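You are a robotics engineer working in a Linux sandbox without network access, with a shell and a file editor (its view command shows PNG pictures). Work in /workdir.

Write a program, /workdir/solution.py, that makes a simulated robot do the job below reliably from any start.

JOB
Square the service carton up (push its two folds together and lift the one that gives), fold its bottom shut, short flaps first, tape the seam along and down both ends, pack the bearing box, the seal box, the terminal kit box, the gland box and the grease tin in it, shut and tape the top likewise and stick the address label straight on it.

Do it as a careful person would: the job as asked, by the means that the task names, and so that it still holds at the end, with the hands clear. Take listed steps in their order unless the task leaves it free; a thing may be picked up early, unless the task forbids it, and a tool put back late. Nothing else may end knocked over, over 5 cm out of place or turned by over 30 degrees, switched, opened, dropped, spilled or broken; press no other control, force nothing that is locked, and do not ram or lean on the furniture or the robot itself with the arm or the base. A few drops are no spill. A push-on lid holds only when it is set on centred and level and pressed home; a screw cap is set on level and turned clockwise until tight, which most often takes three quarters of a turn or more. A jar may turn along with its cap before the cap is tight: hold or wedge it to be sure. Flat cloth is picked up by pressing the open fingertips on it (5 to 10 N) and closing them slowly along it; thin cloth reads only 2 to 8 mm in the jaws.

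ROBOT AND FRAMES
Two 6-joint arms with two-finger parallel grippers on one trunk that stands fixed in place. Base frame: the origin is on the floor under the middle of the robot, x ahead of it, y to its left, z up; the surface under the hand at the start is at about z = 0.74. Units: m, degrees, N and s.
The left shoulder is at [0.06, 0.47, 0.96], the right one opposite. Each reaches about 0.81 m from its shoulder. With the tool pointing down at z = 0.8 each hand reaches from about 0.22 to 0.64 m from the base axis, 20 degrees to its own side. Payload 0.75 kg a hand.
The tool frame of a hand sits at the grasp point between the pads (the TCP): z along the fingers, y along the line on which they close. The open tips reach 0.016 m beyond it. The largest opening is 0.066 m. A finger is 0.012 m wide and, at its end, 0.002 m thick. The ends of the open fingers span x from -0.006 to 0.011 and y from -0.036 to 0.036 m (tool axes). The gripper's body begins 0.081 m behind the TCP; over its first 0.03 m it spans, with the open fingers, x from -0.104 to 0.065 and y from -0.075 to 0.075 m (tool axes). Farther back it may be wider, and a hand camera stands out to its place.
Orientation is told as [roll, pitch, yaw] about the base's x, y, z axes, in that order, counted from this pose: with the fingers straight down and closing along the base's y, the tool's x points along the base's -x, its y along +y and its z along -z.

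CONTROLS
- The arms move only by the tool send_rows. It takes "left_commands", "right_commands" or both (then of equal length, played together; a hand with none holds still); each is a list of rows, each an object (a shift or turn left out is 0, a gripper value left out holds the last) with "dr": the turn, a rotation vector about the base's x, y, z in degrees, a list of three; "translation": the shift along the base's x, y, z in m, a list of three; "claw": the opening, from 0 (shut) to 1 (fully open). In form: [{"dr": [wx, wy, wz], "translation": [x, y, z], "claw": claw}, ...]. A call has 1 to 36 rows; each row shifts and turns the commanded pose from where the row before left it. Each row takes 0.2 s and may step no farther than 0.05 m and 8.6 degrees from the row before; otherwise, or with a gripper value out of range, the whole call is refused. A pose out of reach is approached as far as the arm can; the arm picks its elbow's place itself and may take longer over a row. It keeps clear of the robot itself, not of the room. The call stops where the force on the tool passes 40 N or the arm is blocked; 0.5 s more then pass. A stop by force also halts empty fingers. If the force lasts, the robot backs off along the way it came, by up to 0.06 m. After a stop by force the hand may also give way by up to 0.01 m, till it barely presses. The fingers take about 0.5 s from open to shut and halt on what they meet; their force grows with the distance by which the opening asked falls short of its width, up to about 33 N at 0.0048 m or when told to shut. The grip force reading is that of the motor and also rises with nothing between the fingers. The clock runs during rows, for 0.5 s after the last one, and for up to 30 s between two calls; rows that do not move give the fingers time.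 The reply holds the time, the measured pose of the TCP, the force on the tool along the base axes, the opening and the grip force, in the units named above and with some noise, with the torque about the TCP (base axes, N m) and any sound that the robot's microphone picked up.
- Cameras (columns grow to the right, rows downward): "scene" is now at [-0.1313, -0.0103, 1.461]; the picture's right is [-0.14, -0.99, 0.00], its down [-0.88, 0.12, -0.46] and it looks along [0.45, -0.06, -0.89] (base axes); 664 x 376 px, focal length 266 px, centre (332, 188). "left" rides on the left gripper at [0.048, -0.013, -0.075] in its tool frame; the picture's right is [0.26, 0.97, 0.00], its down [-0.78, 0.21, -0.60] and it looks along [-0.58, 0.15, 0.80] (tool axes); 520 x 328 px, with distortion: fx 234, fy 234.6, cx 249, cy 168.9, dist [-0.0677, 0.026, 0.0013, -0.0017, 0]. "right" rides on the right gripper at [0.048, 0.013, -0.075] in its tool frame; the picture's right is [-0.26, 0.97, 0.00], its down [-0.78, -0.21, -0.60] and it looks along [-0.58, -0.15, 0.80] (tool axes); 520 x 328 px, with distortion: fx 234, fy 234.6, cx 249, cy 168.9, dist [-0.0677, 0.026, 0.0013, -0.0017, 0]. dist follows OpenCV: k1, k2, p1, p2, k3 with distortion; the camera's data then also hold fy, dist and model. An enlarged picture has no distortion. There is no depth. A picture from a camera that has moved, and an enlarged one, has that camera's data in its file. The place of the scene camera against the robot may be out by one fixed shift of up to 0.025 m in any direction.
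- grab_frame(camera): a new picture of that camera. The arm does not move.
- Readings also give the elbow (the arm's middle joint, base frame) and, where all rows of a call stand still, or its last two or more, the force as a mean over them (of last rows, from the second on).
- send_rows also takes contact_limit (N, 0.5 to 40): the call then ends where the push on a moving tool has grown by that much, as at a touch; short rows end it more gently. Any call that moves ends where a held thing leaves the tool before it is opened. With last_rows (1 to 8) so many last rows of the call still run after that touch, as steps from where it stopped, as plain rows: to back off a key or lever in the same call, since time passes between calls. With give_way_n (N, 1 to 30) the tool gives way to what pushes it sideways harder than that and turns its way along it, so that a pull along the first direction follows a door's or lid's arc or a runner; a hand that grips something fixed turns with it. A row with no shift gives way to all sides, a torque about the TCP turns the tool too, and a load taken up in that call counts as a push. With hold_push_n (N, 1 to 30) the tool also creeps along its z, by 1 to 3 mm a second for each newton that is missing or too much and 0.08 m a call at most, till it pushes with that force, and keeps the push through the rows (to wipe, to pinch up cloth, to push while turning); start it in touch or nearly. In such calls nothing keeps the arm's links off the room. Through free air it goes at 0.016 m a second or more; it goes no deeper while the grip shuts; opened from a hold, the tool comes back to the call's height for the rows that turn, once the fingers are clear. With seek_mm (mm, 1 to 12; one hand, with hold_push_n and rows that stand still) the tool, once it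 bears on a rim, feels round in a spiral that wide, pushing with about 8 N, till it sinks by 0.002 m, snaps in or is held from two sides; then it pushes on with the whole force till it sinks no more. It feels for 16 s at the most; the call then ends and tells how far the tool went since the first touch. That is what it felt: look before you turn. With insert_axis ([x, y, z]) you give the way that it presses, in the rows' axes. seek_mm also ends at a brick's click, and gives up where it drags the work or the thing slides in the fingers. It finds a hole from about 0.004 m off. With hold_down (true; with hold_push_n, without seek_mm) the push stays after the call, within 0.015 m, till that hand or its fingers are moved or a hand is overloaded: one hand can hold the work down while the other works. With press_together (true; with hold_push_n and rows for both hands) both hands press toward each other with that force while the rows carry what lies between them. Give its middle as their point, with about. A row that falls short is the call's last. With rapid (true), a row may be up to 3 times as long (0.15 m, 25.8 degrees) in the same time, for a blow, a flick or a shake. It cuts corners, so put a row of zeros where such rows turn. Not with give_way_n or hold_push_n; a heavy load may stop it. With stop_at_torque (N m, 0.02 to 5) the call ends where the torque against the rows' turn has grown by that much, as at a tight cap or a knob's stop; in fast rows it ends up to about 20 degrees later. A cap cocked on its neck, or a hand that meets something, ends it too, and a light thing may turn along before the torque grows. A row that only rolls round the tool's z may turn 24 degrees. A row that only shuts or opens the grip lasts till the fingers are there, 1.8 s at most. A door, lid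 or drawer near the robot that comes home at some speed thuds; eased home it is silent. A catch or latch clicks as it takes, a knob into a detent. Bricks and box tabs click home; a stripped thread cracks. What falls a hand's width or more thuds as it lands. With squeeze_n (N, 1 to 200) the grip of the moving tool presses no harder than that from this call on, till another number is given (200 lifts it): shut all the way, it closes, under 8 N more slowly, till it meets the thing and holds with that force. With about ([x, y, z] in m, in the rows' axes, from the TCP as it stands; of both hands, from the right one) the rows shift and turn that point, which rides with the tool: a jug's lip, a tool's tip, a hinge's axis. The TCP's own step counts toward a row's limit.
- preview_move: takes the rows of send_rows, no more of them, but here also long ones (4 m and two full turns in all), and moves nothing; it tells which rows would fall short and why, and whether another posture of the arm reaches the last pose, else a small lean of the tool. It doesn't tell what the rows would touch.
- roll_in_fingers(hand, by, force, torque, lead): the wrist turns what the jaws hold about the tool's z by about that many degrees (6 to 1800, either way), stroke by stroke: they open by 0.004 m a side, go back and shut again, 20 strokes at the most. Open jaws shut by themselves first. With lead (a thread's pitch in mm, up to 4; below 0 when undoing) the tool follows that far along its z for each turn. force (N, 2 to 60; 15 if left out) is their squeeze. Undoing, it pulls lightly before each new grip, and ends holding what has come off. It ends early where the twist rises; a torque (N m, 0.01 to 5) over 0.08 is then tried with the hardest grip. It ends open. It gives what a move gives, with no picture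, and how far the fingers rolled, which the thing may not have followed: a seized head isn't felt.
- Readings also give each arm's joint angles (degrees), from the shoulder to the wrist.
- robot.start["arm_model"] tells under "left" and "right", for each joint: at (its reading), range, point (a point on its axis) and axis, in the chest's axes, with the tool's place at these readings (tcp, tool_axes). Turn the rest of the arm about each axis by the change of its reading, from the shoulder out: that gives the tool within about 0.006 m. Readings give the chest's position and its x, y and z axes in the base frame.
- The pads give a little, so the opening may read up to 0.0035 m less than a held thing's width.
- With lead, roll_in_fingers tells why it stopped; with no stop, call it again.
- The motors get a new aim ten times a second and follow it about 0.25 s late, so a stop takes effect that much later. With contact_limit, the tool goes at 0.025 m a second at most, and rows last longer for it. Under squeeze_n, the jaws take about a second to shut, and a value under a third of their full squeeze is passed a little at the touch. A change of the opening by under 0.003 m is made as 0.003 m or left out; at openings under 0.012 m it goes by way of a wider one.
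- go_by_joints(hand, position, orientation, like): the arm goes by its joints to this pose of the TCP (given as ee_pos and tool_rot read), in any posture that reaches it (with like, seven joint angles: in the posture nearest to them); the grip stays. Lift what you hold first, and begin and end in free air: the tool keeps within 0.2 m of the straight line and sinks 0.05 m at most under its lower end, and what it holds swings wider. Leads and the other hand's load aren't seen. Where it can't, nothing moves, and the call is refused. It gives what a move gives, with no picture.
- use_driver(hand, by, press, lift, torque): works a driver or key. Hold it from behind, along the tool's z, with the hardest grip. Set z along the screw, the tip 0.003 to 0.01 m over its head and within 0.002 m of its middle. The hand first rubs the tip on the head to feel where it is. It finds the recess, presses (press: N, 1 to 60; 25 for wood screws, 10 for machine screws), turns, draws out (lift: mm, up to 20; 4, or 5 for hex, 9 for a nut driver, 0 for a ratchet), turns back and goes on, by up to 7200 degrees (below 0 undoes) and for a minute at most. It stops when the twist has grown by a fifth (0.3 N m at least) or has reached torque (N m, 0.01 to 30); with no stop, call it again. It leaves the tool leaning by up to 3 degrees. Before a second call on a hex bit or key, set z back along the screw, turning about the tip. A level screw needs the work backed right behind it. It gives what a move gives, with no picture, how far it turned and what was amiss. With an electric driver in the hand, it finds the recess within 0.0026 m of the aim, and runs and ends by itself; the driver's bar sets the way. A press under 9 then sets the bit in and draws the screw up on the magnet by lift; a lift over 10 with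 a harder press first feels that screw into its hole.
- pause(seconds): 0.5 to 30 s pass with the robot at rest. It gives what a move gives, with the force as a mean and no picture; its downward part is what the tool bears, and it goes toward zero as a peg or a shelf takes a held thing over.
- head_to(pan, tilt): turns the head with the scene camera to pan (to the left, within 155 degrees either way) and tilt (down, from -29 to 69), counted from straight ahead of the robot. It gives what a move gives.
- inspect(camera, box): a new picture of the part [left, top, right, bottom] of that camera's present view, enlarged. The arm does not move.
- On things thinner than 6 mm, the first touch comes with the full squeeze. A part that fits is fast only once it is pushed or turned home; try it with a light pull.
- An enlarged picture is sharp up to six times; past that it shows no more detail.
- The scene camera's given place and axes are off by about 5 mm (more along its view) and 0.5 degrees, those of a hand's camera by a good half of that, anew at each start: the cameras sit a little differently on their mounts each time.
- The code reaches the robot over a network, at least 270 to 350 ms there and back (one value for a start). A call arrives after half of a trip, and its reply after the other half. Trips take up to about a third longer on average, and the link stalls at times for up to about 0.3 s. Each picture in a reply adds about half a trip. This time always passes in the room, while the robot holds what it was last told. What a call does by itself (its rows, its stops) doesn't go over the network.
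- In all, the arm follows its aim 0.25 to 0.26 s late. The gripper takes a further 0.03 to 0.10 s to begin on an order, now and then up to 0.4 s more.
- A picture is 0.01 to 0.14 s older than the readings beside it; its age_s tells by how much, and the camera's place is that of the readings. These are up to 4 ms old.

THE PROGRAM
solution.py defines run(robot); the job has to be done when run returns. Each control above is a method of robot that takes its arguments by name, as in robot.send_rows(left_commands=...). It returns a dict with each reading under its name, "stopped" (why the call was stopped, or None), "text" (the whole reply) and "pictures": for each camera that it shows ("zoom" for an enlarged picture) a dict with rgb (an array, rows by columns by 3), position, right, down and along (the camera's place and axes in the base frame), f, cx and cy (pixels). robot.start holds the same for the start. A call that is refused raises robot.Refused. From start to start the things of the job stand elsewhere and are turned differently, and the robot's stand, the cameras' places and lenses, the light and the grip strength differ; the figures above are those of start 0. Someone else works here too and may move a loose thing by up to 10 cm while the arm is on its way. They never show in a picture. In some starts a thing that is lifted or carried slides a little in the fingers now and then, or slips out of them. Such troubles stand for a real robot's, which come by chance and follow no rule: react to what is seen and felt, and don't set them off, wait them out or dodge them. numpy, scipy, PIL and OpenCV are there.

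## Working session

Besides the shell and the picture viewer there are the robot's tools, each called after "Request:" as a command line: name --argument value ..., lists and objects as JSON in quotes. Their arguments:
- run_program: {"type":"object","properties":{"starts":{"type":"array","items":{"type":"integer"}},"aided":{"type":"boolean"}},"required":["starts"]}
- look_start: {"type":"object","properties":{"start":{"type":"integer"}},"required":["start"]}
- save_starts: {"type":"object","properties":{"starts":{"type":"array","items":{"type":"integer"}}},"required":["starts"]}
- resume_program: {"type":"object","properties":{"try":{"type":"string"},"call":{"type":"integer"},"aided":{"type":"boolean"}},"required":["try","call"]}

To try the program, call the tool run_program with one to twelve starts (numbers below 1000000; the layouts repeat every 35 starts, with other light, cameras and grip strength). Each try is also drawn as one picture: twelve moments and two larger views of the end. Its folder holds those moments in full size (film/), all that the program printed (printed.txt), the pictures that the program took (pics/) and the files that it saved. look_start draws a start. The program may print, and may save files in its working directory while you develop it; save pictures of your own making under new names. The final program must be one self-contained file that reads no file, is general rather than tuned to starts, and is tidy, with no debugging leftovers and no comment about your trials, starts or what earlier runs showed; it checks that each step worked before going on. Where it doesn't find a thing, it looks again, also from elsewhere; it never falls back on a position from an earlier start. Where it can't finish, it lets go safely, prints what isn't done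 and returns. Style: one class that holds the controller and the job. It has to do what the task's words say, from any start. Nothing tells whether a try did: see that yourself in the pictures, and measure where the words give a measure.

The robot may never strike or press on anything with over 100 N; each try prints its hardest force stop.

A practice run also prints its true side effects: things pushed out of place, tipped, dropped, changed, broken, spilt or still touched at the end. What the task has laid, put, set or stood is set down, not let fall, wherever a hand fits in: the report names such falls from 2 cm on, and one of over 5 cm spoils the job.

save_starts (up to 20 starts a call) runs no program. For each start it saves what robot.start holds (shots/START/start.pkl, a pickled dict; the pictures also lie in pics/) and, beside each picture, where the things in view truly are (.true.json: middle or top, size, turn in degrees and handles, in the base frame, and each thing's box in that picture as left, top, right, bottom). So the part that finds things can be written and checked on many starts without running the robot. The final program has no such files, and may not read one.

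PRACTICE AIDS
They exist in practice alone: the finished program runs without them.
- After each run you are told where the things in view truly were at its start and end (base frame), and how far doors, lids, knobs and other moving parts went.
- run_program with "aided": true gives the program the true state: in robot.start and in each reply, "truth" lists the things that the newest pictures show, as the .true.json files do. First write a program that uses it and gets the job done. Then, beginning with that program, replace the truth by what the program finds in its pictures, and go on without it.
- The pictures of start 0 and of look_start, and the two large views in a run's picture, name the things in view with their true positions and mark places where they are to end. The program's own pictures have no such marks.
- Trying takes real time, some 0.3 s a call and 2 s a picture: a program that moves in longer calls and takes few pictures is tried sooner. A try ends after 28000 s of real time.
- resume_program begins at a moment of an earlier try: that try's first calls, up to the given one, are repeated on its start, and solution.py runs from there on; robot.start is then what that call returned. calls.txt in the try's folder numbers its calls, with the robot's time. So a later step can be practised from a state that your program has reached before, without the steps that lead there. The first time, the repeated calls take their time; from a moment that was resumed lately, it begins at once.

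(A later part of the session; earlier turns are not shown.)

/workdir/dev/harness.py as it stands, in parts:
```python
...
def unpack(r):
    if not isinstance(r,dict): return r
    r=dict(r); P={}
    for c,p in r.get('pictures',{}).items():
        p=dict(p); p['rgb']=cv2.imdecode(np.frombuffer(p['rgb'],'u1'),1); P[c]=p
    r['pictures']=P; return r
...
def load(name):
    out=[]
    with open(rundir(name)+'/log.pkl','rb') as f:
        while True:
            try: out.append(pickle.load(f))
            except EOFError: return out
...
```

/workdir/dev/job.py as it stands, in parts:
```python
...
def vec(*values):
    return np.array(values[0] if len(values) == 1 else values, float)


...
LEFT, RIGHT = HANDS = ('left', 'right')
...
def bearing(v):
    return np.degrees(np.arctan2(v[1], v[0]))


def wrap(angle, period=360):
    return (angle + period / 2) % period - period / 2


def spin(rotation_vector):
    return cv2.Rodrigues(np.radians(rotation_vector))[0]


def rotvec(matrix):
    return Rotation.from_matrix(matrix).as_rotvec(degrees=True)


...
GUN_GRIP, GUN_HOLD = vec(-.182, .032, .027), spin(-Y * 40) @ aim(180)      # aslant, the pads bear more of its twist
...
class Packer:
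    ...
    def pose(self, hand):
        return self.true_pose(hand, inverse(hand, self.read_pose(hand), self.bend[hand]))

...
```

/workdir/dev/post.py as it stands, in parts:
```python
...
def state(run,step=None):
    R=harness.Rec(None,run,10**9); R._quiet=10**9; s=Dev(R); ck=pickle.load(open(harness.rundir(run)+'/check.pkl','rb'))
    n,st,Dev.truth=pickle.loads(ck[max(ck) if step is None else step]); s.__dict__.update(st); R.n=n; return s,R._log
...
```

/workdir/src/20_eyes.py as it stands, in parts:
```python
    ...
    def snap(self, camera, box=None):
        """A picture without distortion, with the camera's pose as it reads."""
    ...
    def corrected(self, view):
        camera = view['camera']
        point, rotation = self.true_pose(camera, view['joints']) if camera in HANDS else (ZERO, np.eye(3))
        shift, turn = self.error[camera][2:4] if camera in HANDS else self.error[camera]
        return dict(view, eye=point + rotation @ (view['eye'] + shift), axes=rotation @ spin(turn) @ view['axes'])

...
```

View /workdir/dev/v.png

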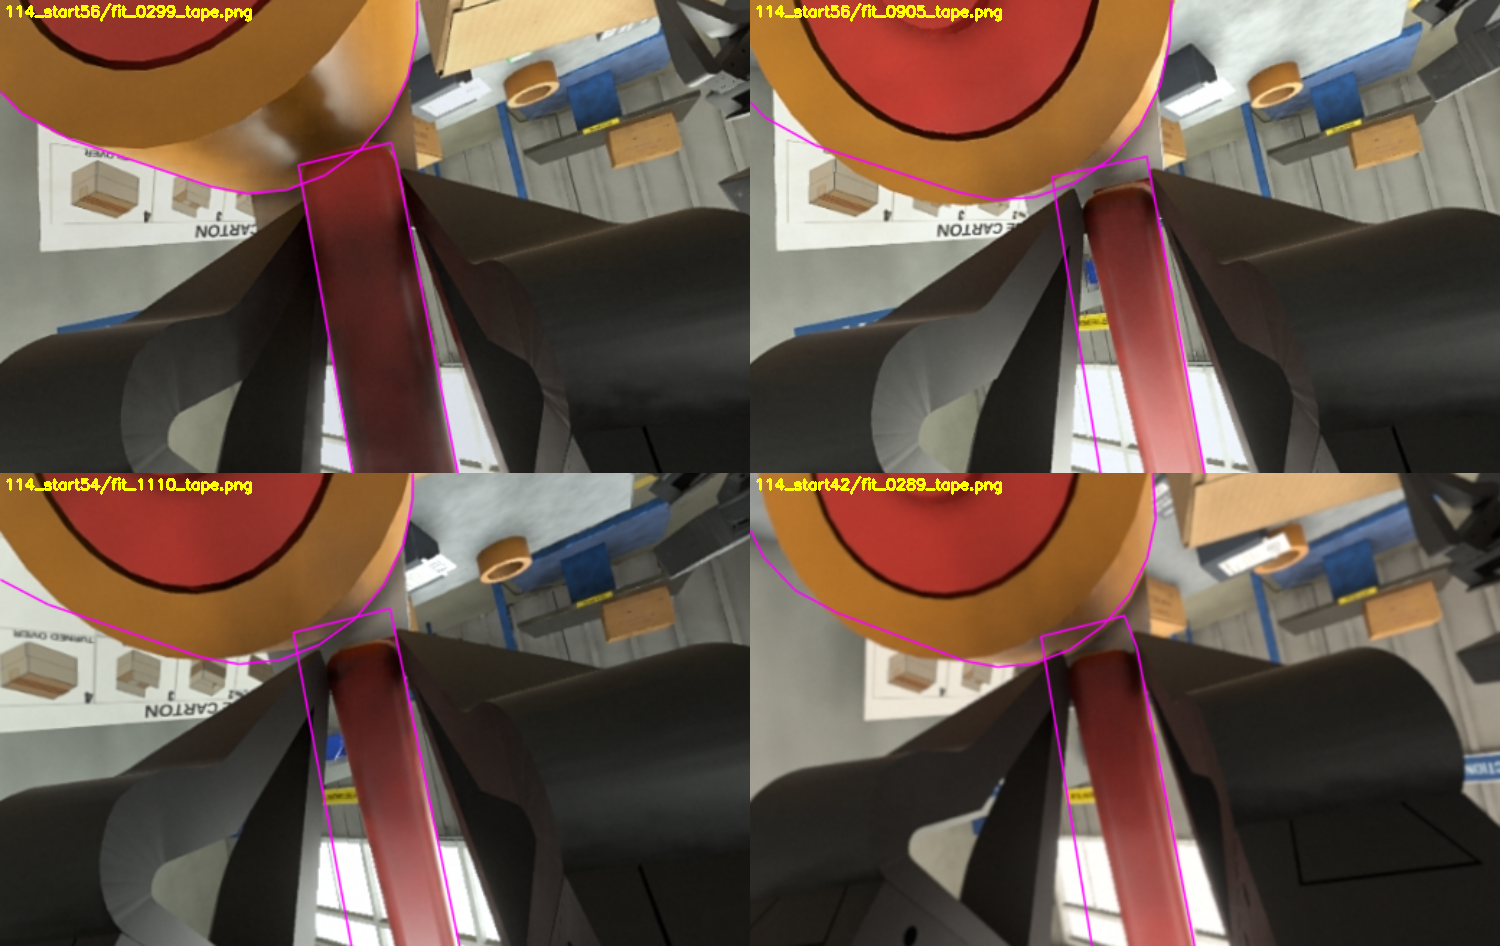

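```bash
cd /workdir && cat dev/t_axis.py | head -30; sed -n 1,60p dev/harness.py | cut -c1-160; grep -n -B1 -A16 'def roller' dev/wrap.py
```

```text
import sys; sys.path.insert(0,'/workdir/dev')
from post import *
from scipy.optimize import least_squares
def true_gun(t,G0):
    C=vec(t['centre']); d=vec(t['handles'][0])-C
    def f(r):
        G=spin(r)@G0
        return np.r_[(G@vec(-.094,-.017,0)-d)/.0005,wrap(bearing(G[:,0])-t['yaw'])/(.3+.3/max(.02,np.hypot(*G[:2,0]))*.1),(np.degrees(np.arccos(G[2,2]))-t['tilt'])/.3,r/vec(8,8,8)]
    G=spin(least_squares(f,np.zeros(3)).x)@G0; return C+G@vec(.142,-.051,0),G
if __name__=='__main__':
  for run in sys.argv[1:]:
    run,a,b=run.split(':'); s,L=state(run,8); heard=''
    for n in range(int(a),int(b)):
        k,kw,r=L[n]; s.reading.update(r); heard+=r.get('heard') or ''
        if k=='send_rows': M=(s.pose(RIGHT)[1].T@r['right_moment'])[2]
        T={t['name']:t for t in r.get('truth') or []}
        if k!='inspect' or 'red tape gun' not in T: continue
        p,R=s.pose(RIGHT); P,G=true_gun(T['red tape gun'],R@aim(180)); turn=rz(-25.5); g=turn.T@G
        print(run,n,((P-vec(.395,-.047,.927))@turn*1e3).round(),'pitch %.0f'%np.degrees(np.arctan2(-g[2,0],g[0,0])),'axis az %.1f el %.1f'%(np.degrees(g[0,2]),np.degrees(g[2,2])),'inhand',rotvec(aim(180).T@R.T@G).round(1),'M %.2f'%M,heard); heard=''
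"""Development only: records every call, and replays the first calls of an earlier try."""
import pickle, os, sys, numpy as np, cv2, json
class Mismatch(BaseException): pass
def pack(r):
    if not isinstance(r,dict): return r
    r=dict(r); P={}
    for c,p in r.get('pictures',{}).items():
        p=dict(p); p['rgb']=cv2.imencode('.png',np.ascontiguousarray(p['rgb']),[cv2.IMWRITE_PNG_COMPRESSION,1])[1].tobytes(); P[c]=p
    r['pictures']=P; return r
def unpack(r):
    if not isinstance(r,dict): return r
    r=dict(r); P={}
    for c,p in r.get('pictures',{}).items():
        p=dict(p); p['rgb']=cv2.imdecode(np.frombuffer(p['rgb'],'u1'),1); P[c]=p
    r['pictures']=P; return r
def rundir(name):
    name=str(name)
    if os.path.isdir(name): return name
    import glob
    g=glob.glob('/workdir/runs/%s*'%(name.zfill(3)+'_' if name.isdigit() else name)); return sorted(g)[0]
def load(name):
    out=[]
    with open(rundir(name)+'/log.pkl','rb') as f:
        while True:
            try: out.append(pickle.load(f))
            except EOFError: return out
def same(a,b):
    if isinstance(a,dict): return isinstance(b,dict) and a.keys()==b.keys() and all(same(a[k],b[k]) for k in a)
    if isinstance(a,(list,tuple,np.ndarray)): return isinstance(b,(list,tuple,np.ndarray)) and len(a)==len(b) and all(same(x,y) for x,y in zip(a,b))
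    if isinstance(a,(float,np.floating)): return abs(a-b)<2e-5
    return a==b
class OffRefused(Exception): pass
class Rec:
    def __init__(s,robot,replay=None,upto=0,strict=True):
        s._r=robot; s.n=0; s._log=load(replay) if replay else None; s._upto=upto if replay else 0; s._strict=strict
        s.Refused=robot.Refused if robot else OffRefused
        s._f=open('log.pkl','wb') if robot else None
        first=s._log[0] if replay else ('start',{},pack(robot.start))
        s.start=unpack(first[2]); s._w(first)
    def _w(s,e):
        if s._f: pickle.dump(e,s._f); s._f.flush()
    def __getattr__(s,name):
        def call(**kw):
            s.n+=1
            if s.n<=s._upto:
                if s.n>=len(s._log): raise Mismatch(s.n-1,'end of log')
                e=s._log[s.n]
                if e[0]!=name or (s._strict and not same(e[1],kw)): raise Mismatch(s.n-1,name,e[0])
                s._w(e)
                if isinstance(e[2],str): raise s.Refused(e[2])
                return unpack(e[2])
            try: r=getattr(s._r,name)(**kw)
            except s._r.Refused as x:
                s._w((name,kw,str(x))); raise
            s._w((name,kw,pack(r))); return r
        return call
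68-    s.log('END t',s.reading['t']); print('END',i)
69:def rollernote(s,*a,picture=True):
70-    "roller in carton axes: by the program, by the truth"
71-    turn=rz(s.carton[2]); p,R=s.pose(RIGHT); o,A=s.gun_in_hand; G=R@A; mine=(p+R@(o+A@ROLLER)-spot(s.carton,s.rim))@turn
72-    keep=s.reading['right_moment']
73-    if picture: s.zoom(p+R@(o+A@vec(-.08,.02,.029)),.14)
74-    s.reading['right_moment']=keep
75-    t=Dev.truth.get('red tape gun'); g=turn.T@G; out=['mine',mine,'p%.0f'%np.degrees(np.arctan2(-g[2,0],g[0,0]))]
76-    if picture and t:
77-        C=vec(t['centre']); d=vec(t['handles'][0])-C; c=Dev.truth.get('c inside') or {'top':s.carton,'yaw':s.carton[2]}; e=d@turn; pitch=np.degrees(np.arctan2(e[2],-e[0]))+10.3
78-        gy=np.cross(G[:,2],-unit(d)); gy=unit(gy*.984-unit(d)*.178); r=(C-1.51*d-.0767*gy-vec(*c['top'][:2],BENCH+s.rim))@rz(s.carton[2]+wrap(c['yaw']-s.carton[2],180))
79-        out+=['true',r,'p%.0f'%pitch,vec(*c['top'][:2],c['yaw'])]
80-    s.log(*a,*out,'lag',s.lag(RIGHT)@turn,'F%.0f'%np.linalg.norm(s.reading['right_ft_force']),'op%.1f'%(s.opening(RIGHT)*1e3))
81-Dev.roller=rollernote
```

```bash
cd /workdir && cat src/10_arms.py
```

```text
class Packer:
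    def __init__(self, robot):
        self.robot = robot
        self.reading = dict(robot.start)
        self.error = {LEFT: ARM_DOUBT * 0, RIGHT: ARM_DOUBT * 0, 'scene': SCENE_DOUBT * 0}
        self.goal = {hand: shifted(self.read_pose(hand)) for hand in HANDS}
        self.command = {hand: self.read_pose(hand) for hand in HANDS}
        self.last_way = {hand: np.zeros(6) for hand in HANDS}
        self.trim = {hand: np.zeros(6) for hand in HANDS}
        self.load = {hand: (0, ZERO) for hand in HANDS}
        self.working_point = {hand: ZERO for hand in HANDS}
        self.bend = {hand: 1 for hand in HANDS}
        self.jolted = set()         # hands whose command is known only roughly, after a stop
        self.heard = ''
        self.overview = None
        self.carton, self.shape, self.rim, self.flaps, self.slant = None, flat_carton(), RIM_ON_FLAPS, None, 0
        self.edge, self.site, self.push_line, self.slide = 0, SITE, 0, 0
        self.gun_place, self.gun_in_hand, self.gun_slid = None, None, ZERO
        self.places, self.packed, self.missed, self.in_hand, self.label_skew = {}, [], [], None, 0
        self.obstacles = {'platform': (ZERO, PLATFORM)}

    # ---- The arms: soft joints with friction, which read a few degrees wrong ----

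    def call(self, control, **arguments):
        try:
            reply = getattr(self.robot, control)(**arguments)
        except self.robot.Refused as refusal:
            raise Trouble(f'{control} was refused: {refusal}')
        self.reading.update(reply)
        self.heard += reply.get('heard') or ''
        return reply

    def read_pose(self, hand):
        angles = self.reading[hand + '_tool_rot']
        return vec(self.reading[hand + '_ee_pos']), Rotation.from_euler('xyz', angles, degrees=True).as_matrix() @ DOWN

    def opening(self, hand):
        return self.reading[hand + '_opening']

    def true_pose(self, hand, joints):
        error = self.error[hand]
        point, rotation, _ = forward(hand, joints + error[:2].ravel())
        tilt = spin(error[5])
        return shoulder(hand) + error[4] + tilt @ (point - shoulder(hand)), tilt @ rotation

    def pose(self, hand):
        return self.true_pose(hand, inverse(hand, self.read_pose(hand), self.bend[hand]))

    def joints(self, hand, pose):
        """What the joints read when the tool truly has this pose."""
        error = self.error[hand]
        back = spin(-error[5])
        pose = shoulder(hand) + back @ (pose[0] - shoulder(hand) - error[4]), back @ pose[1]
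        return inverse(hand, pose, self.bend[hand]) - error[:2].ravel()

    def strain(self, hand, pose, margin=8):
        """By how much a pose is too far out, or too near the end of a joint."""
        joints = self.joints(hand, pose)
        play = np.r_[joints - JOINT_LOW, JOINT_HIGH - joints, joints[4] * self.bend[hand] - 1].min()
        return max(0, stretch(hand, pose) - EASY_REACH) + np.nan_to_num(np.maximum(0, margin - play) / 100, nan=1)

    def reachable(self, hand, pose, margin=8):
        return self.strain(hand, pose, margin) == 0

    def lead(self, hand, waypoint, way):
        """The command that holds a waypoint against the arm's sag, its friction, its load and the push asked."""
        joints = self.joints(hand, waypoint)
        if not np.all((JOINT_LOW < joints) & (joints < JOINT_HIGH)):
            raise Trouble(f'the {hand} arm cannot reach {waypoint[0].round(3)}')
        rates = jacobian(hand, joints)
        lever = rates[2]
        sag = vec(0, -.15 - 2.2 * lever[1], .45, -2.6 * lever[3], -1.2 * lever[4], 0)
        friction = vec(.15, .1 + 1.15 * abs(lever[1]), .32, .18, .22, .1)
        weight, centre = self.load[hand]
        wrench = waypoint[2] + at(ZERO, waypoint[1], Z * weight, centre)[2]
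        return forward(hand, joints - sag + friction * way + np.degrees(wrench @ rates / STIFFNESS) + self.trim[hand])[:2]

    def move(self, left=None, right=None, speed=.15, turning=35, rows=1, rest=1, claw=None, sliding=1., **options):
        """Takes each hand through its waypoint or list of waypoints, in step with the other."""
        routes = {hand: route if isinstance(route, list) else [route]
                  for hand, route in zip(HANDS, (left, right)) if route is not None}
        ticks = [{hand: (self.goal[hand], self.last_way[hand]) for hand in routes}]
        for leg in range(max(map(len, routes.values()))):
            ends = {hand: (ticks[-1][hand][0], route[min(leg, len(route) - 1)]) for hand, route in routes.items()}
            count = max(rows, *(steps_between(*pair, speed * .2, turning * .2) for pair in ends.values()))
            for share in np.arange(1, count + 1) / count:
                before, after = ticks[-1], {}
                for hand, pair in ends.items():
                    waypoint = blend(*pair, share)
                    turned = self.joints(hand, waypoint) - self.joints(hand, before[hand][0])
                    way = np.clip(before[hand][1] + turned / .04, -1, 1)
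                    after[hand] = waypoint, way, self.lead(hand, waypoint, way * sliding)
                ticks.append(after)
        self.send(ticks[1:] + ticks[-1:] * rest, claw if isinstance(claw, dict) else dict.fromkeys(routes, claw), options)

    def send(self, ticks, claws, options, stops=0):
        """Plays the ticks' commands. The joints' friction can pass for a blow, most of all far out, so after a stop
        the rest is tried slowly."""
        rows, tick_of_row, last = {hand: [] for hand in ticks[0]}, [], dict(self.command)
        for index, tick in enumerate(ticks):
            parts = max(1, *(steps_between(last[hand], tick[hand][2], *((.006, 2) if stops else (.049, 8.5))) for hand in tick))
            tick_of_row += [index] * parts
            for hand, (_, _, command) in tick.items():
                rows[hand] += [{'translation': ((command[0] - last[hand][0]) / parts).tolist(),
                                'dr': (rotvec(command[1] @ last[hand][1].T) / parts).tolist(),
                                **({} if claws.get(hand) is None else {'claw': float(claws[hand])})}] * parts
                last[hand] = command
        for first in range(0, len(tick_of_row), 36):
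            reply = self.call('send_rows', **{hand + '_commands': rows[hand][first:first + 36] for hand in rows}, **options)
            stop = reply['stopped'] or 'out of reach' * ('out of reach' in reply['text'])
            if stop:
                held = {hand: (self.goal[hand], self.last_way[hand], self.command[hand]) for hand in HANDS}
                self.command.update({hand: self.read_pose(hand) for hand in rows})
                self.jolted = set(HANDS)
                blow = re.search(r'row (\d+) \((left|right) hand\): the force', stop)
                if blow and stops < (3 if stretch(blow[2], self.read_pose(blow[2])) > .5 else 1):
                    rest = ticks[tick_of_row[first + int(blow[1]) - 1]:]
                    return self.send([{**held, **tick} for tick in rest], claws, options, stops + 1)
                self.goal = {hand: shifted(self.pose(hand)) for hand in HANDS}
                self.trim = {hand: np.zeros(6) for hand in HANDS}
                raise Trouble(f'a move was cut short ({stop})')
        for hand, state in ticks[-1].items():
            self.goal[hand], self.last_way[hand], self.command[hand] = state

    def shift(self, left=None, right=None, **options):
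        self.move(*(by if by is None else shifted(self.goal[hand], by) for hand, by in zip(HANDS, (left, right))), **options)

    def grip(self, claw, *hands, **options):
        self.move(**{hand: self.goal[hand] for hand in hands}, claw=claw, rest=4, **options)

    def travel(self, left=None, right=None, **options):
        """Goes through free air by the joints, sinking no lower than at either end."""
        routes = {}
        ends = {hand: end for hand, end in zip(HANDS, (left, right)) if end is not None}
        spans = {hand: (self.joints(hand, self.goal[hand]), self.joints(hand, end)) for hand, end in ends.items()}
        widest = np.max([np.abs(last - first) for first, last in spans.values()])
        if np.isnan(widest):
            raise Trouble('a pose is out of reach')
        for hand, (first, last) in spans.items():
            floor = min(lowest(self.goal[hand]), lowest(ends[hand]))
            poses = [self.true_pose(hand, joints) for joints in np.linspace(first, last, int(widest / 7) + 2)[1:]]
            routes[hand] = [shifted(pose, Z * max(0, floor - lowest(pose))) for pose in poses]
            self.trim[hand] = np.zeros(6)
        self.move(**routes, speed=.22, turning=40, **options)

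    def restart_arm(self, hand, pose):
        """Brings an arm, whatever its posture and last command, to a pose in free air."""
        self.trim[hand], self.last_way[hand] = np.zeros(6), np.zeros(6)
        command = self.lead(hand, pose, 0)
        self.call('go_by_joints', hand=hand, position=command[0].tolist(), like=np.insert(self.joints(hand, pose), 2, 0).tolist(),
                  orientation=Rotation.from_matrix(command[1] @ DOWN).as_euler('xyz', degrees=True).tolist())
        self.goal[hand], self.command[hand] = pose, command
        self.jolted.discard(hand)

    def lag(self, hand):
        goal, pose = self.goal[hand], self.pose(hand)
        return goal[0] - pose[0] + (goal[1] - pose[1]) @ self.working_point[hand]

    def settle(self, *hands, rounds=2, along=(X, Y, Z)):
        """Trims away what is left between the hands and their goals, along some of the carton's axes."""
        axes = vec(along) @ rz(self.carton[2]).T
        for _ in range(rounds):
            lags = {hand: axes @ self.lag(hand) @ axes for hand in hands}
            lags = {hand: np.clip(lag, -.008, .008) for hand, lag in lags.items() if np.linalg.norm(lag) > .001}
            if not lags:
                return
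            for hand, lag in lags.items():
                rates = jacobian(hand, self.joints(hand, self.goal[hand]))
                turn = np.r_[np.degrees(np.linalg.solve(rates[:3, :3], lag)), ZERO]
                turn[np.abs(turn) < .04] = 0
                self.trim[hand] = self.trim[hand] + turn * np.where(self.last_way[hand] * turn < 0, .5, 1)
                self.last_way[hand] = np.where(turn, np.sign(turn), self.last_way[hand])
            self.move(**{hand: self.goal[hand] for hand in lags})

    def lower(self, *hands, by):
        """Goes down through what should be free air, and gives up if it is not."""
        for _ in range(count := int(np.ceil(by / .012))):
            self.shift(**dict.fromkeys(hands, -Z * by / count), speed=.06)
            if min(self.lag(hand)[2] for hand in hands) < -.008:
                raise Trouble('something is in the way of a hand')

    def feel(self, *hands, step=.004, most=.04, lag=.0035):
        """Steps the hands down until each is held up, and leaves them just touching. A folded arm is stiff: it steps less."""
        levers = [jacobian(hand, self.joints(hand, self.goal[hand]))[2] for hand in hands]
        step, touches = np.clip(min(9 * lever ** 2 @ (1 / STIFFNESS) for lever in levers), .002, step), {}
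        for _ in range(round(most / step)):
            self.shift(**{hand: -Z * step for hand in hands if hand not in touches}, speed=.03)
            for hand in set(hands) - set(touches):
                if (held_up := -self.lag(hand)[2]) > (.0015 if self.reading[hand + '_ft_force'][2] > 14 else lag):
                    touches[hand] = shifted(self.goal[hand], Z * held_up)
            if len(touches) == len(hands):
                return self.move(**touches, sliding=0)
        raise Trouble('nothing was felt where something should be')
```

```bash
cd /workdir && cat > /tmp/g1.py <<'E'
import sys; sys.path.insert(0,'/workdir/dev')
from harness import *
from scipy.spatial.transform import Rotation
DOWN=np.diag([-1.,1,-1])
for run,a,b in (('114_start56',293,300),('114_start56',898,906),('114_start54',1104,1111),('114_start42',283,290),('114_start42',490,497)):
    L=load('/workdir/runs/'+run); print(run)
    for n in range(a,b):
        k,kw,r=L[n]
        if isinstance(r,str): print(n,k,r); continue
        if 'right_tool_rot' not in r: print(n,k,list(r)); continue
        R=Rotation.from_euler('xyz',r['right_tool_rot'],degrees=True).as_matrix()@DOWN
        T={t['name']:t for t in r.get('truth') or []}; g=T.get('red tape gun')
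        print(n,k,len(kw.get('right_commands',[])),'t',r['t'],r['right_ee_pos'],'M',(R.T@r['right_moment']).round(2),'F',r['right_ft_force'],'op',r['right_opening'],r['right_gripper_force'],r.get('heard'),r.get('stopped'),g and (g['centre'],g['yaw'],g['tilt']))
E
python3 /tmp/g1.py; grep -n -A22 'def flip_wrist' src/20_eyes.py
```

```text
114_start56
293 inspect ['stopped', 'text', '3.79 times; it has an f, cx and cy of its own', 'truth', 'pictures']
294 send_rows 16 t 620.9 [0.4373, -0.4163, 0.8469] M [-0.48  0.   -0.05] F [6.4, -1.6, -9.3] op 0.0218 33.1 None None ([0.472, -0.403, 0.849], -6.0, 62)
295 send_rows 18 t 625.3 [0.4771, -0.378, 1.0067] M [-0.14  0.02  0.1 ] F [1.8, 0.0, -8.8] op 0.0218 33.3 None None ([0.487, -0.389, 0.968], -39.0, 90)
296 send_rows 18 t 629.8 [0.449, -0.4699, 1.1074] M [-0.02 -0.16  0.01] F [9.5, -0.2, -4.9] op 0.0218 32.0 None None ([0.465, -0.479, 1.075], 0.0, 121)
297 go_by_joints 0 t 631.3 [0.4193, -0.4699, 1.032] M [-0.03 -0.21  0.1 ] F [1.4, -0.1, -3.0] op 0.0218 33.0 None None ([0.421, -0.481, 0.995], -2.0, 98)
298 send_rows 14 t 635.0 [0.4528, -0.2942, 1.0891] M [0.14 0.05 0.02] F [-8.3, -1.5, -7.6] op 0.0218 33.3 None None ([0.464, -0.303, 1.044], 114.0, 91)
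299 grab_frame ['stopped', 'text', 'taken', 'truth', 'pictures']
114_start56
898 send_rows 5 t 1729.8 [0.4348, -0.4256, 0.7653] M [-0.1   0.03 -0.24] F [-4.3, -2.1, 3.7] op 0.0222 32.6 None None ([0.466, -0.389, 0.772], 12.0, 5)
899 inspect ['stopped', 'text', '3.77 times; it has an f, cx and cy of its own', 'truth', 'pictures']
900 send_rows 16 t 1734.3 [0.4409, -0.4138, 0.8481] M [-0.38  0.11 -0.11] F [8.3, -2.4, -8.9] op 0.0226 33.0 None None ([0.468, -0.379, 0.839], -9.0, 53)
901 send_rows 18 t 1738.8 [0.4781, -0.3781, 1.0074] M [-0.16 -0.    0.15] F [2.5, 0.2, -9.9] op 0.0222 33.4 None None ([0.5, -0.371, 0.972], -72.0, 81)
902 send_rows 18 t 1743.2 [0.4503, -0.4691, 1.1073] M [-0.06 -0.15  0.04] F [9.5, -0.6, -5.2] op 0.0218 33.2 None None ([0.479, -0.477, 1.086], 1.0, 105)
903 go_by_joints 0 t 1744.7 [0.4204, -0.47, 1.0314] M [-0.04 -0.19  0.04] F [5.0, -0.6, -3.0] op 0.0218 33.5 None None ([0.438, -0.48, 0.999], -177.0, 82)
904 send_rows 14 t 1748.4 [0.4518, -0.2911, 1.0888] M [-0.03  0.17  0.03] F [-4.3, -0.6, -4.0] op 0.0218 33.2 None None ([0.47, -0.284, 1.046], -121.0, 75)
905 grab_frame ['stopped', 'text', 'taken', 'truth', 'pictures']
114_start54
1104 inspect ['stopped', 'text', '4.18 times; it has an f, cx and cy of its own', 'truth', 'pictures']
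1105 send_rows 17 t 2029.7 [0.4455, -0.4484, 0.8398] M [-0.36  0.15 -0.19] F [8.2, -2.5, -9.3] op 0.0226 30.3 None None ([0.472, -0.416, 0.836], -8.0, 51)
1106 send_rows 18 t 2034.1 [0.4801, -0.3781, 1.0034] M [-0.14 -0.    0.18] F [1.8, 0.1, -9.7] op 0.0224 30.1 None None ([0.496, -0.373, 0.968], -79.0, 79)
1107 send_rows 18 t 2038.5 [0.4489, -0.4698, 1.106] M [-0.05 -0.11  0.01] F [10.4, -0.3, -5.9] op 0.0216 30.0 None None ([0.475, -0.485, 1.088], -4.0, 106)
1108 go_by_joints 0 t 2040.0 [0.419, -0.4692, 1.0317] M [-0.02 -0.16 -0.01] F [0.7, 0.5, -2.0] op 0.0216 29.9 None None ([0.435, -0.485, 1.002], -170.0, 83)
1109 send_rows 14 t 2043.6 [0.4484, -0.2915, 1.0823] M [0.25 0.08 0.01] F [-9.0, -0.5, -6.4] op 0.0216 30.4 None None ([0.469, -0.289, 1.043], -121.0, 74)
1110 grab_frame ['stopped', 'text', 'taken', 'truth', 'pictures']
114_start42
283 inspect ['stopped', 'text', '3.62 times; it has an f, cx and cy of its own', 'truth', 'pictures']
284 send_rows 15 t 614.7 [0.4299, -0.414, 0.8387] M [-0.4   0.03 -0.05] F [8.1, -1.6, -11.1] op 0.0217 32.7 None None ([0.475, -0.409, 0.841], -15.0, 58)
285 send_rows 17 t 619.0 [0.4675, -0.3657, 0.9995] M [0.2  0.01 0.17] F [0.5, 0.8, -10.6] op 0.0217 33.1 None None ([0.496, -0.376, 0.974], -67.0, 83)
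286 send_rows 19 t 623.7 [0.4495, -0.4701, 1.1073] M [-0.01 -0.09  0.09] F [10.7, -0.4, -4.6] op 0.0217 32.6 None None ([0.477, -0.504, 1.085], 5.0, 112)
287 go_by_joints 0 t 625.2 [0.4198, -0.4705, 1.0326] M [-0.01 -0.15  0.04] F [-0.3, 0.7, -0.8] op 0.0217 33.2 None None ([0.436, -0.502, 0.999], 115.0, 88)
288 send_rows 14 t 628.9 [0.4416, -0.2915, 1.0743] M [ 0.21  0.12 -0.01] F [-8.6, -1.6, -7.5] op 0.0217 32.8 None None ([0.468, -0.292, 1.047], -123.0, 81)
289 grab_frame ['stopped', 'text', 'taken', 'truth', 'pictures']
114_start42
490 inspect ['stopped', 'text', '3.65 times; it has an f, cx and cy of its own', 'truth', 'pictures']
491 send_rows 15 t 957.1 [0.4282, -0.4008, 0.8388] M [-0.3   0.05 -0.06] F [6.9, -1.4, -9.7] op 0.0217 33.1 None None ([0.479, -0.412, 0.848], -7.0, 62)
492 send_rows 17 t 961.4 [0.4665, -0.3641, 0.997] M [0.21 0.01 0.19] F [0.7, 1.9, -11.2] op 0.0217 32.4 None None ([0.483, -0.391, 0.966], -41.0, 90)
493 send_rows 19 t 966.1 [0.4508, -0.4711, 1.1066] M [-0.02 -0.13 -0.01] F [11.1, -1.1, -4.2] op 0.0217 32.4 None None ([0.465, -0.504, 1.07], 2.0, 121)
494 go_by_joints 0 t 967.7 [0.4198, -0.47, 1.0292] M [-0.06 -0.15  0.02] F [4.2, 0.1, -4.0] op 0.0217 33.4 None None ([0.418, -0.5, 0.989], 16.0, 97)
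495 send_rows 10 t 970.5 [0.4372, -0.3014, 1.0786] M [ 0.2  -0.18 -0.01] F [-8.9, -1.8, -6.9] op 0.0217 32.7 None None ([0.447, -0.324, 1.043], 98.0, 90)
496 grab_frame ['stopped', 'text', 'taken', 'truth', 'pictures']
```

```bash
cd /workdir && cat dev/post.py | head -30; cat > /tmp/g2.py <<'E'
import sys,re,glob; sys.path.insert(0,'/workdir/dev')
from post import *
from scipy.optimize import least_squares
def true_gun(t,G0):
    C=vec(t['centre']); d=vec(t['handles'][0])-C
    def f(r):
        G=spin(r)@G0
        return np.r_[(G@vec(-.094,-.017,0)-d)/.0005,wrap(bearing(G[:,0])-t['yaw'])/(.3+.3/max(.02,np.hypot(*G[:2,0]))*.1),(np.degrees(np.arccos(G[2,2]))-t['tilt'])/.3,r/vec(25,25,25)]
    G=spin(least_squares(f,np.zeros(3)).x)@G0; return C+G@vec(.142,-.051,-.029),G
if __name__=='__main__':
  for run in sys.argv[1:]:
    txt=open(run+'/dbg.txt').read()
    ns=[int(m) for m in re.findall(r'\[(\d+)\] gun gripped',txt)]
    if not ns: continue
    s,L=state(run,9)
    for a in ns:
        out=[]
        for n in (a-1,a+1,a+2,a+5):
            k,kw,r=L[n]; s.reading.update(r)
            T={t['name']:t for t in r.get('truth') or []}
            if 'red tape gun' not in T: out.append('-'); continue
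            s.bend[RIGHT]=-1 if n<a+3 else 1
            p,R=s.pose(RIGHT); P,G=true_gun(T['red tape gun'],R@GUN_HOLD.T)
            out.append('%s r%s'%(((G.T@(p-P)-GUN_GRIP)*1e3).round().astype(int),rotvec(GUN_HOLD@R.T@G).round().astype(int)))
            if n==a-1: out.append('(%s y%d g%d)'%(p.round(2)[:2],T['red tape gun']['yaw'],r['right_gripper_force']))
        print(run[5:],a,*out)
E
python3 /tmp/g2.py runs/114_* runs/113_* 2>&1 | cut -c1-220
```

```text
"helpers for looking at a try afterwards"
import sys; sys.path.insert(0,'/workdir/dev')
exec(open('/workdir/dev/job.py').read()+open('/workdir/dev/wrap.py').read())
def state(run,step=None):
    R=harness.Rec(None,run,10**9); R._quiet=10**9; s=Dev(R); ck=pickle.load(open(harness.rundir(run)+'/check.pkl','rb'))
    n,st,Dev.truth=pickle.loads(ck[max(ck) if step is None else step]); s.__dict__.update(st); R.n=n; return s,R._log
def upto(s,L,n):
    for _,_,r in L[:n+1]:
        if isinstance(r,dict):
            s.reading.update(r)
            for t in r.get('truth') or []: Dev.truth[t['name'].replace('service carton','c').strip()]=t
def views(s,L,a,b=10**9):
    "corrected views of the picture calls a..b, by call number"
    out={}
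    class F:
        Refused=harness.OffRefused; n=0; _quiet=1
        def __getattr__(f,k): return lambda **kw: harness.unpack(cur[2])
    s.robot=F()
    for n,cur in enumerate(L):
        if n>b: break
        if isinstance(cur[2],dict): s.reading.update(cur[2])
        if n>=a and cur[0] in('grab_frame','inspect'):
            out[n]=s.corrected(s.snap(cur[1]['camera'],cur[1].get('box'))); out[n]['hands']={h:s.pose(h) for h in HANDS}; out[n]['truth']={t['name']:t for t in cur[2].get('truth') or []}
    return out
def overlay(V,shapes,out='/workdir/dev/v.png',cols=3,scale=1):
    ims=[]
    for v,shape in zip(V,shapes if isinstance(shapes[0],list) else [shapes]*len(V)):
        im=cv2.resize(np.nan_to_num(v['rgb'])[:,:,::-1].astype('u1'),None,fx=scale,fy=scale,interpolation=cv2.INTER_CUBIC); px=(project(v,np.concatenate(shape))+.5)*scale-.5
        for rim in silhouette(px,shape,im.shape[:2])[1]: cv2.polylines(im,[(px[rim]*16).astype('i4')],True,(255,0,255),1,cv2.LINE_AA,4)
        c=np.zeros((int(376*scale),int(664*scale),3),'u1'); c[:im.shape[0],:im.shape[1]]=im[:c.shape[0],:c.shape[1]]; ims.append(c)
114_start35 319 [7 1 1] r[-8  0 -1] ([ 0.43 -0.42] y4 g21) [6 6 1] r[-1 -2 -1] [-2  5 -4] r[-1 -2 -1] [-2  4 -4] r[ 3 -2 -1]
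114_start35 923 [9 0 2] r[-8  0  0] ([ 0.44 -0.42] y12 g21) [8 6 2] r[-1 -1 -1] [ 1  5 -4] r[ 0 -1 -1] [ 1  5 -3] r[-1 -2 -1]
114_start37 292 [-1  6  1] r[-4  0  2] ([ 0.43 -0.31] y10 g26) [-3  4 -2] r[-1  0  1] [-3 -3 -1] r[0 1 0] [-1 -4 -3] r[-4  1  0]
114_start37 909 [-1  5  0] r[-8  0  0] ([ 0.43 -0.33] y17 g26) [-3  3 -2] r[-2 -1 -1] [-3 -2 -1] r[ 0 -1  0] [-1 -3 -2] r[-1 -2 -1]
114_start40 274 [-2  1  0] r[-2 -1  0] ([ 0.49 -0.48] y22 g30) [-2  1  0] r[ 0 -1  0] [0 0 1] r[1 0 0] [0 0 1] r[-1  0  0]
114_start40 918 [-3  1  2] r[-3  0  0] ([ 0.49 -0.48] y26 g30) [-2  1  3] r[-1  1  0] [-1  1  4] r[0 2 0] [1 0 3] r[ 1  2 -1]
114_start42 283 [3 2 0] r[-3 -1 -1] ([ 0.44 -0.41] y2 g33) [ 8  4 20] r[-2 -7  0] [ 5  2 19] r[ 0 -7  0] [ 5  3 19] r[ 1 -9 -1]
114_start42 490 [ 2  3 -1] r[-4  0 -1] ([ 0.45 -0.41] y6 g33) [ 1  5 -3] r[0 0 0] [-2  2 -6] r[ 1  0 -1] [-2  0 -7] r[-2 -1  0]
114_start54 322 [1 1 0] r[-4  0 -1] ([ 0.48 -0.46] y9 g30) [0 4 0] r[ 0  0 -1] [-3  3 -4] r[-2  1  0] [-3  3 -3] r[-1  0  0]
114_start54 506 [3 1 1] r[-4  0 -1] ([ 0.48 -0.46] y14 g29) [1 4 0] r[ 0  0 -1] [-2  3 -3] r[1 1 0] [-3  3 -3] r[ 0  0 -1]
114_start54 1104 [2 1 1] r[-4  0 -1] ([ 0.49 -0.46] y17 g30) [ 7  3 25] r[-8 -9  0] [ 4  3 23] r[ -4 -10  -2] [ 4  3 24] r[ -1 -16  -1]
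114_start54 1309 [3 2 1] r[-3  0 -1] ([ 0.5  -0.46] y20 g30) [2 4 1] r[ 0 -1  0] [-1  4 -3] r[1 0 0] [-1  3 -2] r[1 0 0]
114_start56 293 [-1  1  1] r[-2 -1 -1] ([ 0.43 -0.41] y9 g33) [-2  2  0] r[ 0 -1  0] [-2  1 -1] r[-1  0 -1] [-1  0 -1] r[ 0  0 -1]
114_start56 899 [-1  1  1] r[-3  0 -1] ([ 0.43 -0.42] y12 g32) [ 5  1 26] r[-7 -6  0] [ 5  0 26] r[-4 -8 -2] [ 6  2 27] r[  3 -16  -1]
114_start56 1107 [0 1 1] r[-3  0 -1] ([ 0.44 -0.41] y17 g33) [-1  2  0] r[0 0 0] [-1  1 -1] r[0 0 0] [0 1 0] r[ 0  0 -1]
113_start16 352 [8 0 1] r[-4  0  0] ([ 0.49 -0.51] y10 g23) [7 7 0] r[ 0 -1  0] [ 0  6 -9] r[-2 -1 -1] [-1  6 -8] r[-2 -1 -1]
113_start16 981 [10  0  1] r[-4  0  0] ([ 0.49 -0.51] y16 g23) [8 6 0] r[0 0 0] [ 1  7 -8] r[ 0  1 -1] [-1  7 -8] r[-3  1 -1]
113_start17 267 [2 1 0] r[-6 -1 -3] ([ 0.39 -0.38] y7 g25) [ 1  4 -1] r[-4 -1 -2] [-2  1 -4] r[-5 -1 -3] [-2  0 -3] r[ 3 -3 -1]
113_start17 887 [2 1 0] r[-8  0 -1] ([ 0.39 -0.39] y14 g26) [ 0  3 -1] r[-2  0 -1] [-3  2 -4] r[-3 -1 -2] [-3  0 -3] r[-1 -3 -2]
113_start19 295 [3 1 2] r[-3  1  0] ([ 0.48 -0.46] y10 g29) [3 3 1] r[0 0 0] [ 0  4 -2] r[0 1 0] [ 0  3 -2] r[-2  0 -1]
113_start19 451 [3 1 1] r[-4  0 -1] ([ 0.48 -0.46] y15 g29) [2 4 1] r[0 0 0] [ 0  3 -3] r[0 1 0] [ 0  4 -2] r[-2  1 -1]
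113_start20 256 [-3  2  1] r[-8  0  0] ([ 0.45 -0.43] y7 g32) [-3  1  0] r[-2  0  0] [-2  0  2] r[-2  0  0] [-1 -1  2] r[ 0 -1 -1]
113_start20 918 [-2  3  1] r[-4  0  0] ([ 0.46 -0.44] y8 g32) [-3  1  0] r[-1  0  0] [-1  0  1] r[-2 -1 -1] [-1 -1  1] r[-3 -1 -1]
113_start23 278 [ 1 -1  1] r[-5 -1 -3] ([ 0.38 -0.41] y10 g28) [0 2 1] r[-1 -1 -1] [-1  2  0] r[ 0 -1 -1] [-3  1 -1] r[2 3 0]
113_start23 862 [-1 -1  1] r[-6  0 -1] ([ 0.39 -0.42] y16 g28) [-2  2  2] r[0 0 0] [-9  2 -1] r[0 1 0] [-8  1  0] r[-1  2  0]
113_start24 274 [3 2 0] r[-5 -1 -2] ([ 0.43 -0.41] y8 g33) [ 2  4 -2] r[ 0 -1 -1] [-1  2 -5] r[-1  0  0] [-1  2 -5] r[0 0 0]
113_start24 853 [2 2 0] r[-5 -1 -2] ([ 0.43 -0.41] y11 g32) [ 1  4 -2] r[-1 -1 -1] [-1  2 -4] r[-1 -1 -1] [-1  3 -4] r[ 1 -1 -1]
```

```bash
cd /workdir && cat src/90_run.py; cat > /tmp/g3.py <<'E'
import sys,re,glob; sys.path.insert(0,'/workdir/dev'); sys.path.insert(0,'/tmp')
from post import *
from g2 import true_gun
out=[]
for run in sys.argv[1:]:
    txt=open(run+'/dbg.txt').read()
    ns=[int(m) for m in re.findall(r'\[(\d+)\] tape gun \[(?:\S+ ){5}\S+\]',txt)]
    if not ns: continue
    try: s,L=state(run,9)
    except Exception as e: print(run,e); continue
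    firsts=[int(m)+6 for m in re.findall(r'\[(\d+)\] gun gripped',txt)]
    class F:
        Refused=harness.OffRefused; n=0; _quiet=1
        def __getattr__(f,k): return lambda **kw: harness.unpack(cur[2])
    s.robot=F(); s.bend[RIGHT]=1
    for n in ns:
        if n>=len(L): continue
        for m in range(n-3,n):
            if isinstance(L[m][2],dict): s.reading.update(L[m][2])
        cur=L[n]
        if cur[0]!='grab_frame': continue
        T={t['name']:t for t in cur[2].get('truth') or []}
        if 'red tape gun' not in T: continue
        v=s.corrected(s.snap(RIGHT,None)); p,R=s.pose(RIGHT); P,G=true_gun(T['red tape gun'],R@GUN_HOLD.T)
        v['rgb']=np.nan_to_num(v['rgb']).astype('u1')
        out.append(dict(run=run[5:],n=n,first=any(abs(n-f)<3 for f in firsts),view=v,pose=(p,R),true=(R.T@(P-p),R.T@G)))
pickle.dump(out,open('/tmp/guns.pkl','wb')); print(len(out))
E
python3 /tmp/g3.py runs/114_* runs/113_* runs/112_* 2>&1 | tail -5; grep -n -A12 'def look' src/20_eyes.py | head -30
```

```text
    # ---- The job ----

    def withdraw(self, hand):
        """Opens a hand, after putting back the gun if it has it, and brings it up to its lookout."""
        self.trim[hand], self.working_point[hand] = np.zeros(6), ZERO
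        if self.load[hand][0] > 3 and self.opening(hand) > .01:
            self.move(right=self.above(hand, self.goal[hand]))
            self.put_gun_back()
        self.load[hand] = 0, ZERO
        self.goal[hand] = shifted(self.pose(hand))
        self.grip(min(1, self.opening(hand) / OPENING + .2), hand)
        with suppress(Trouble):
            self.shift(**{hand: -self.goal[hand][1] @ Z * .03}, speed=.06)
        with suppress(Trouble):
            self.move(**{hand: self.above(hand, self.goal[hand], max(.97, BENCH + self.bulk()[1][2] + .02))}, speed=.1)
        if self.bend[hand] < 0:
            self.flip_wrist(hand)
        self.park(hand)

    def recover(self):
        for hand in HANDS:
            self.withdraw(hand)
        if self.carton is not None:
            self.find_again()

    def steps(self):
        """What is to be done, and the actions for it, which are begun anew if one of them does not work."""
        taping = self.hold_flaps, self.take_gun, self.tape_seam, self.put_gun_back, self.check_tape
        return [('find the carton', self.calibrate),
                ('square the carton up', self.make_room, self.square_up),
                ('stand it bottom up', self.make_room, self.stand_up),
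                ('fold the short bottom flaps', self.fold_short_bottom_flaps),
                ('turn it lengthwise', self.turn_lengthwise),
                ('fold the long bottom flaps', self.fold_long_flaps),
                ('tape the bottom', *taping),
                ('lay the carton on its end', self.lay_on_end),
                ('stand it on its bottom', self.stand_on_bottom),
                ('open it', self.open_front_flap),
                ('pack the bearing box', self.pack_bearings),
                ('pack the seal box', self.pack_seals),
                ('pack the terminal kit box', self.pack_terminals),
                ('pack the gland box', self.pack_glands),
                ('pack the grease tin', self.pack_tin),
                ('bend the front flap up again', self.close_front_flap),
                ('fold the short top flaps', self.fold_short_top_flaps),
                ('turn the carton back', self.turn_back),
                ('fold the long top flaps', self.fold_long_flaps),
                ('tape the top', *taping),
                ('stick the label on', self.take_label, self.stick_label)]

    def attempt(self, task, *actions):
        """Tells whether the actions have worked. A picture that cannot be fitted at all ends them like any other trouble."""
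        try:
            for action in actions:
                action()
        except (Trouble, ValueError, StopIteration, cv2.error) as trouble:
            print(f'Trying to {task}: {trouble}.')
            return False
        return True

    def work(self):
        steps = self.steps()
        for done, (task, *actions) in enumerate(steps):
            if not (self.attempt(task, *actions) or any(self.attempt(task, self.recover, *actions) for _ in range(3))):
                for hand in HANDS:
                    self.attempt('let go', lambda: self.withdraw(hand))
                print('Not done:', '; '.join(step[0] for step in steps[done:]))
                return
        print('The carton is packed, taped and labelled.')
233
27:    def look(self, camera):
28-        return self.corrected(self.snap(camera))
29-
30-    def zoom_box(self, point, radius):
31-        """The part of the scene camera's view that holds a ball of this radius."""
32-        view = self.corrected(self.overview)
33-        size = vec(view['rgb'].shape[1::-1])
34-        half = size * np.clip(radius * view['focal'][1] / np.linalg.norm(point - view['eye']) / size[1], 1 / 12, .5)
35-        middle = np.clip(project(view, point), half, size - half)
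36-        return np.r_[middle - half, middle + half].round().astype(int).tolist()
37-
38-    def zoom(self, point, radius):
39-        return self.corrected(self.snap('scene', self.zoom_box(point, radius)))
```

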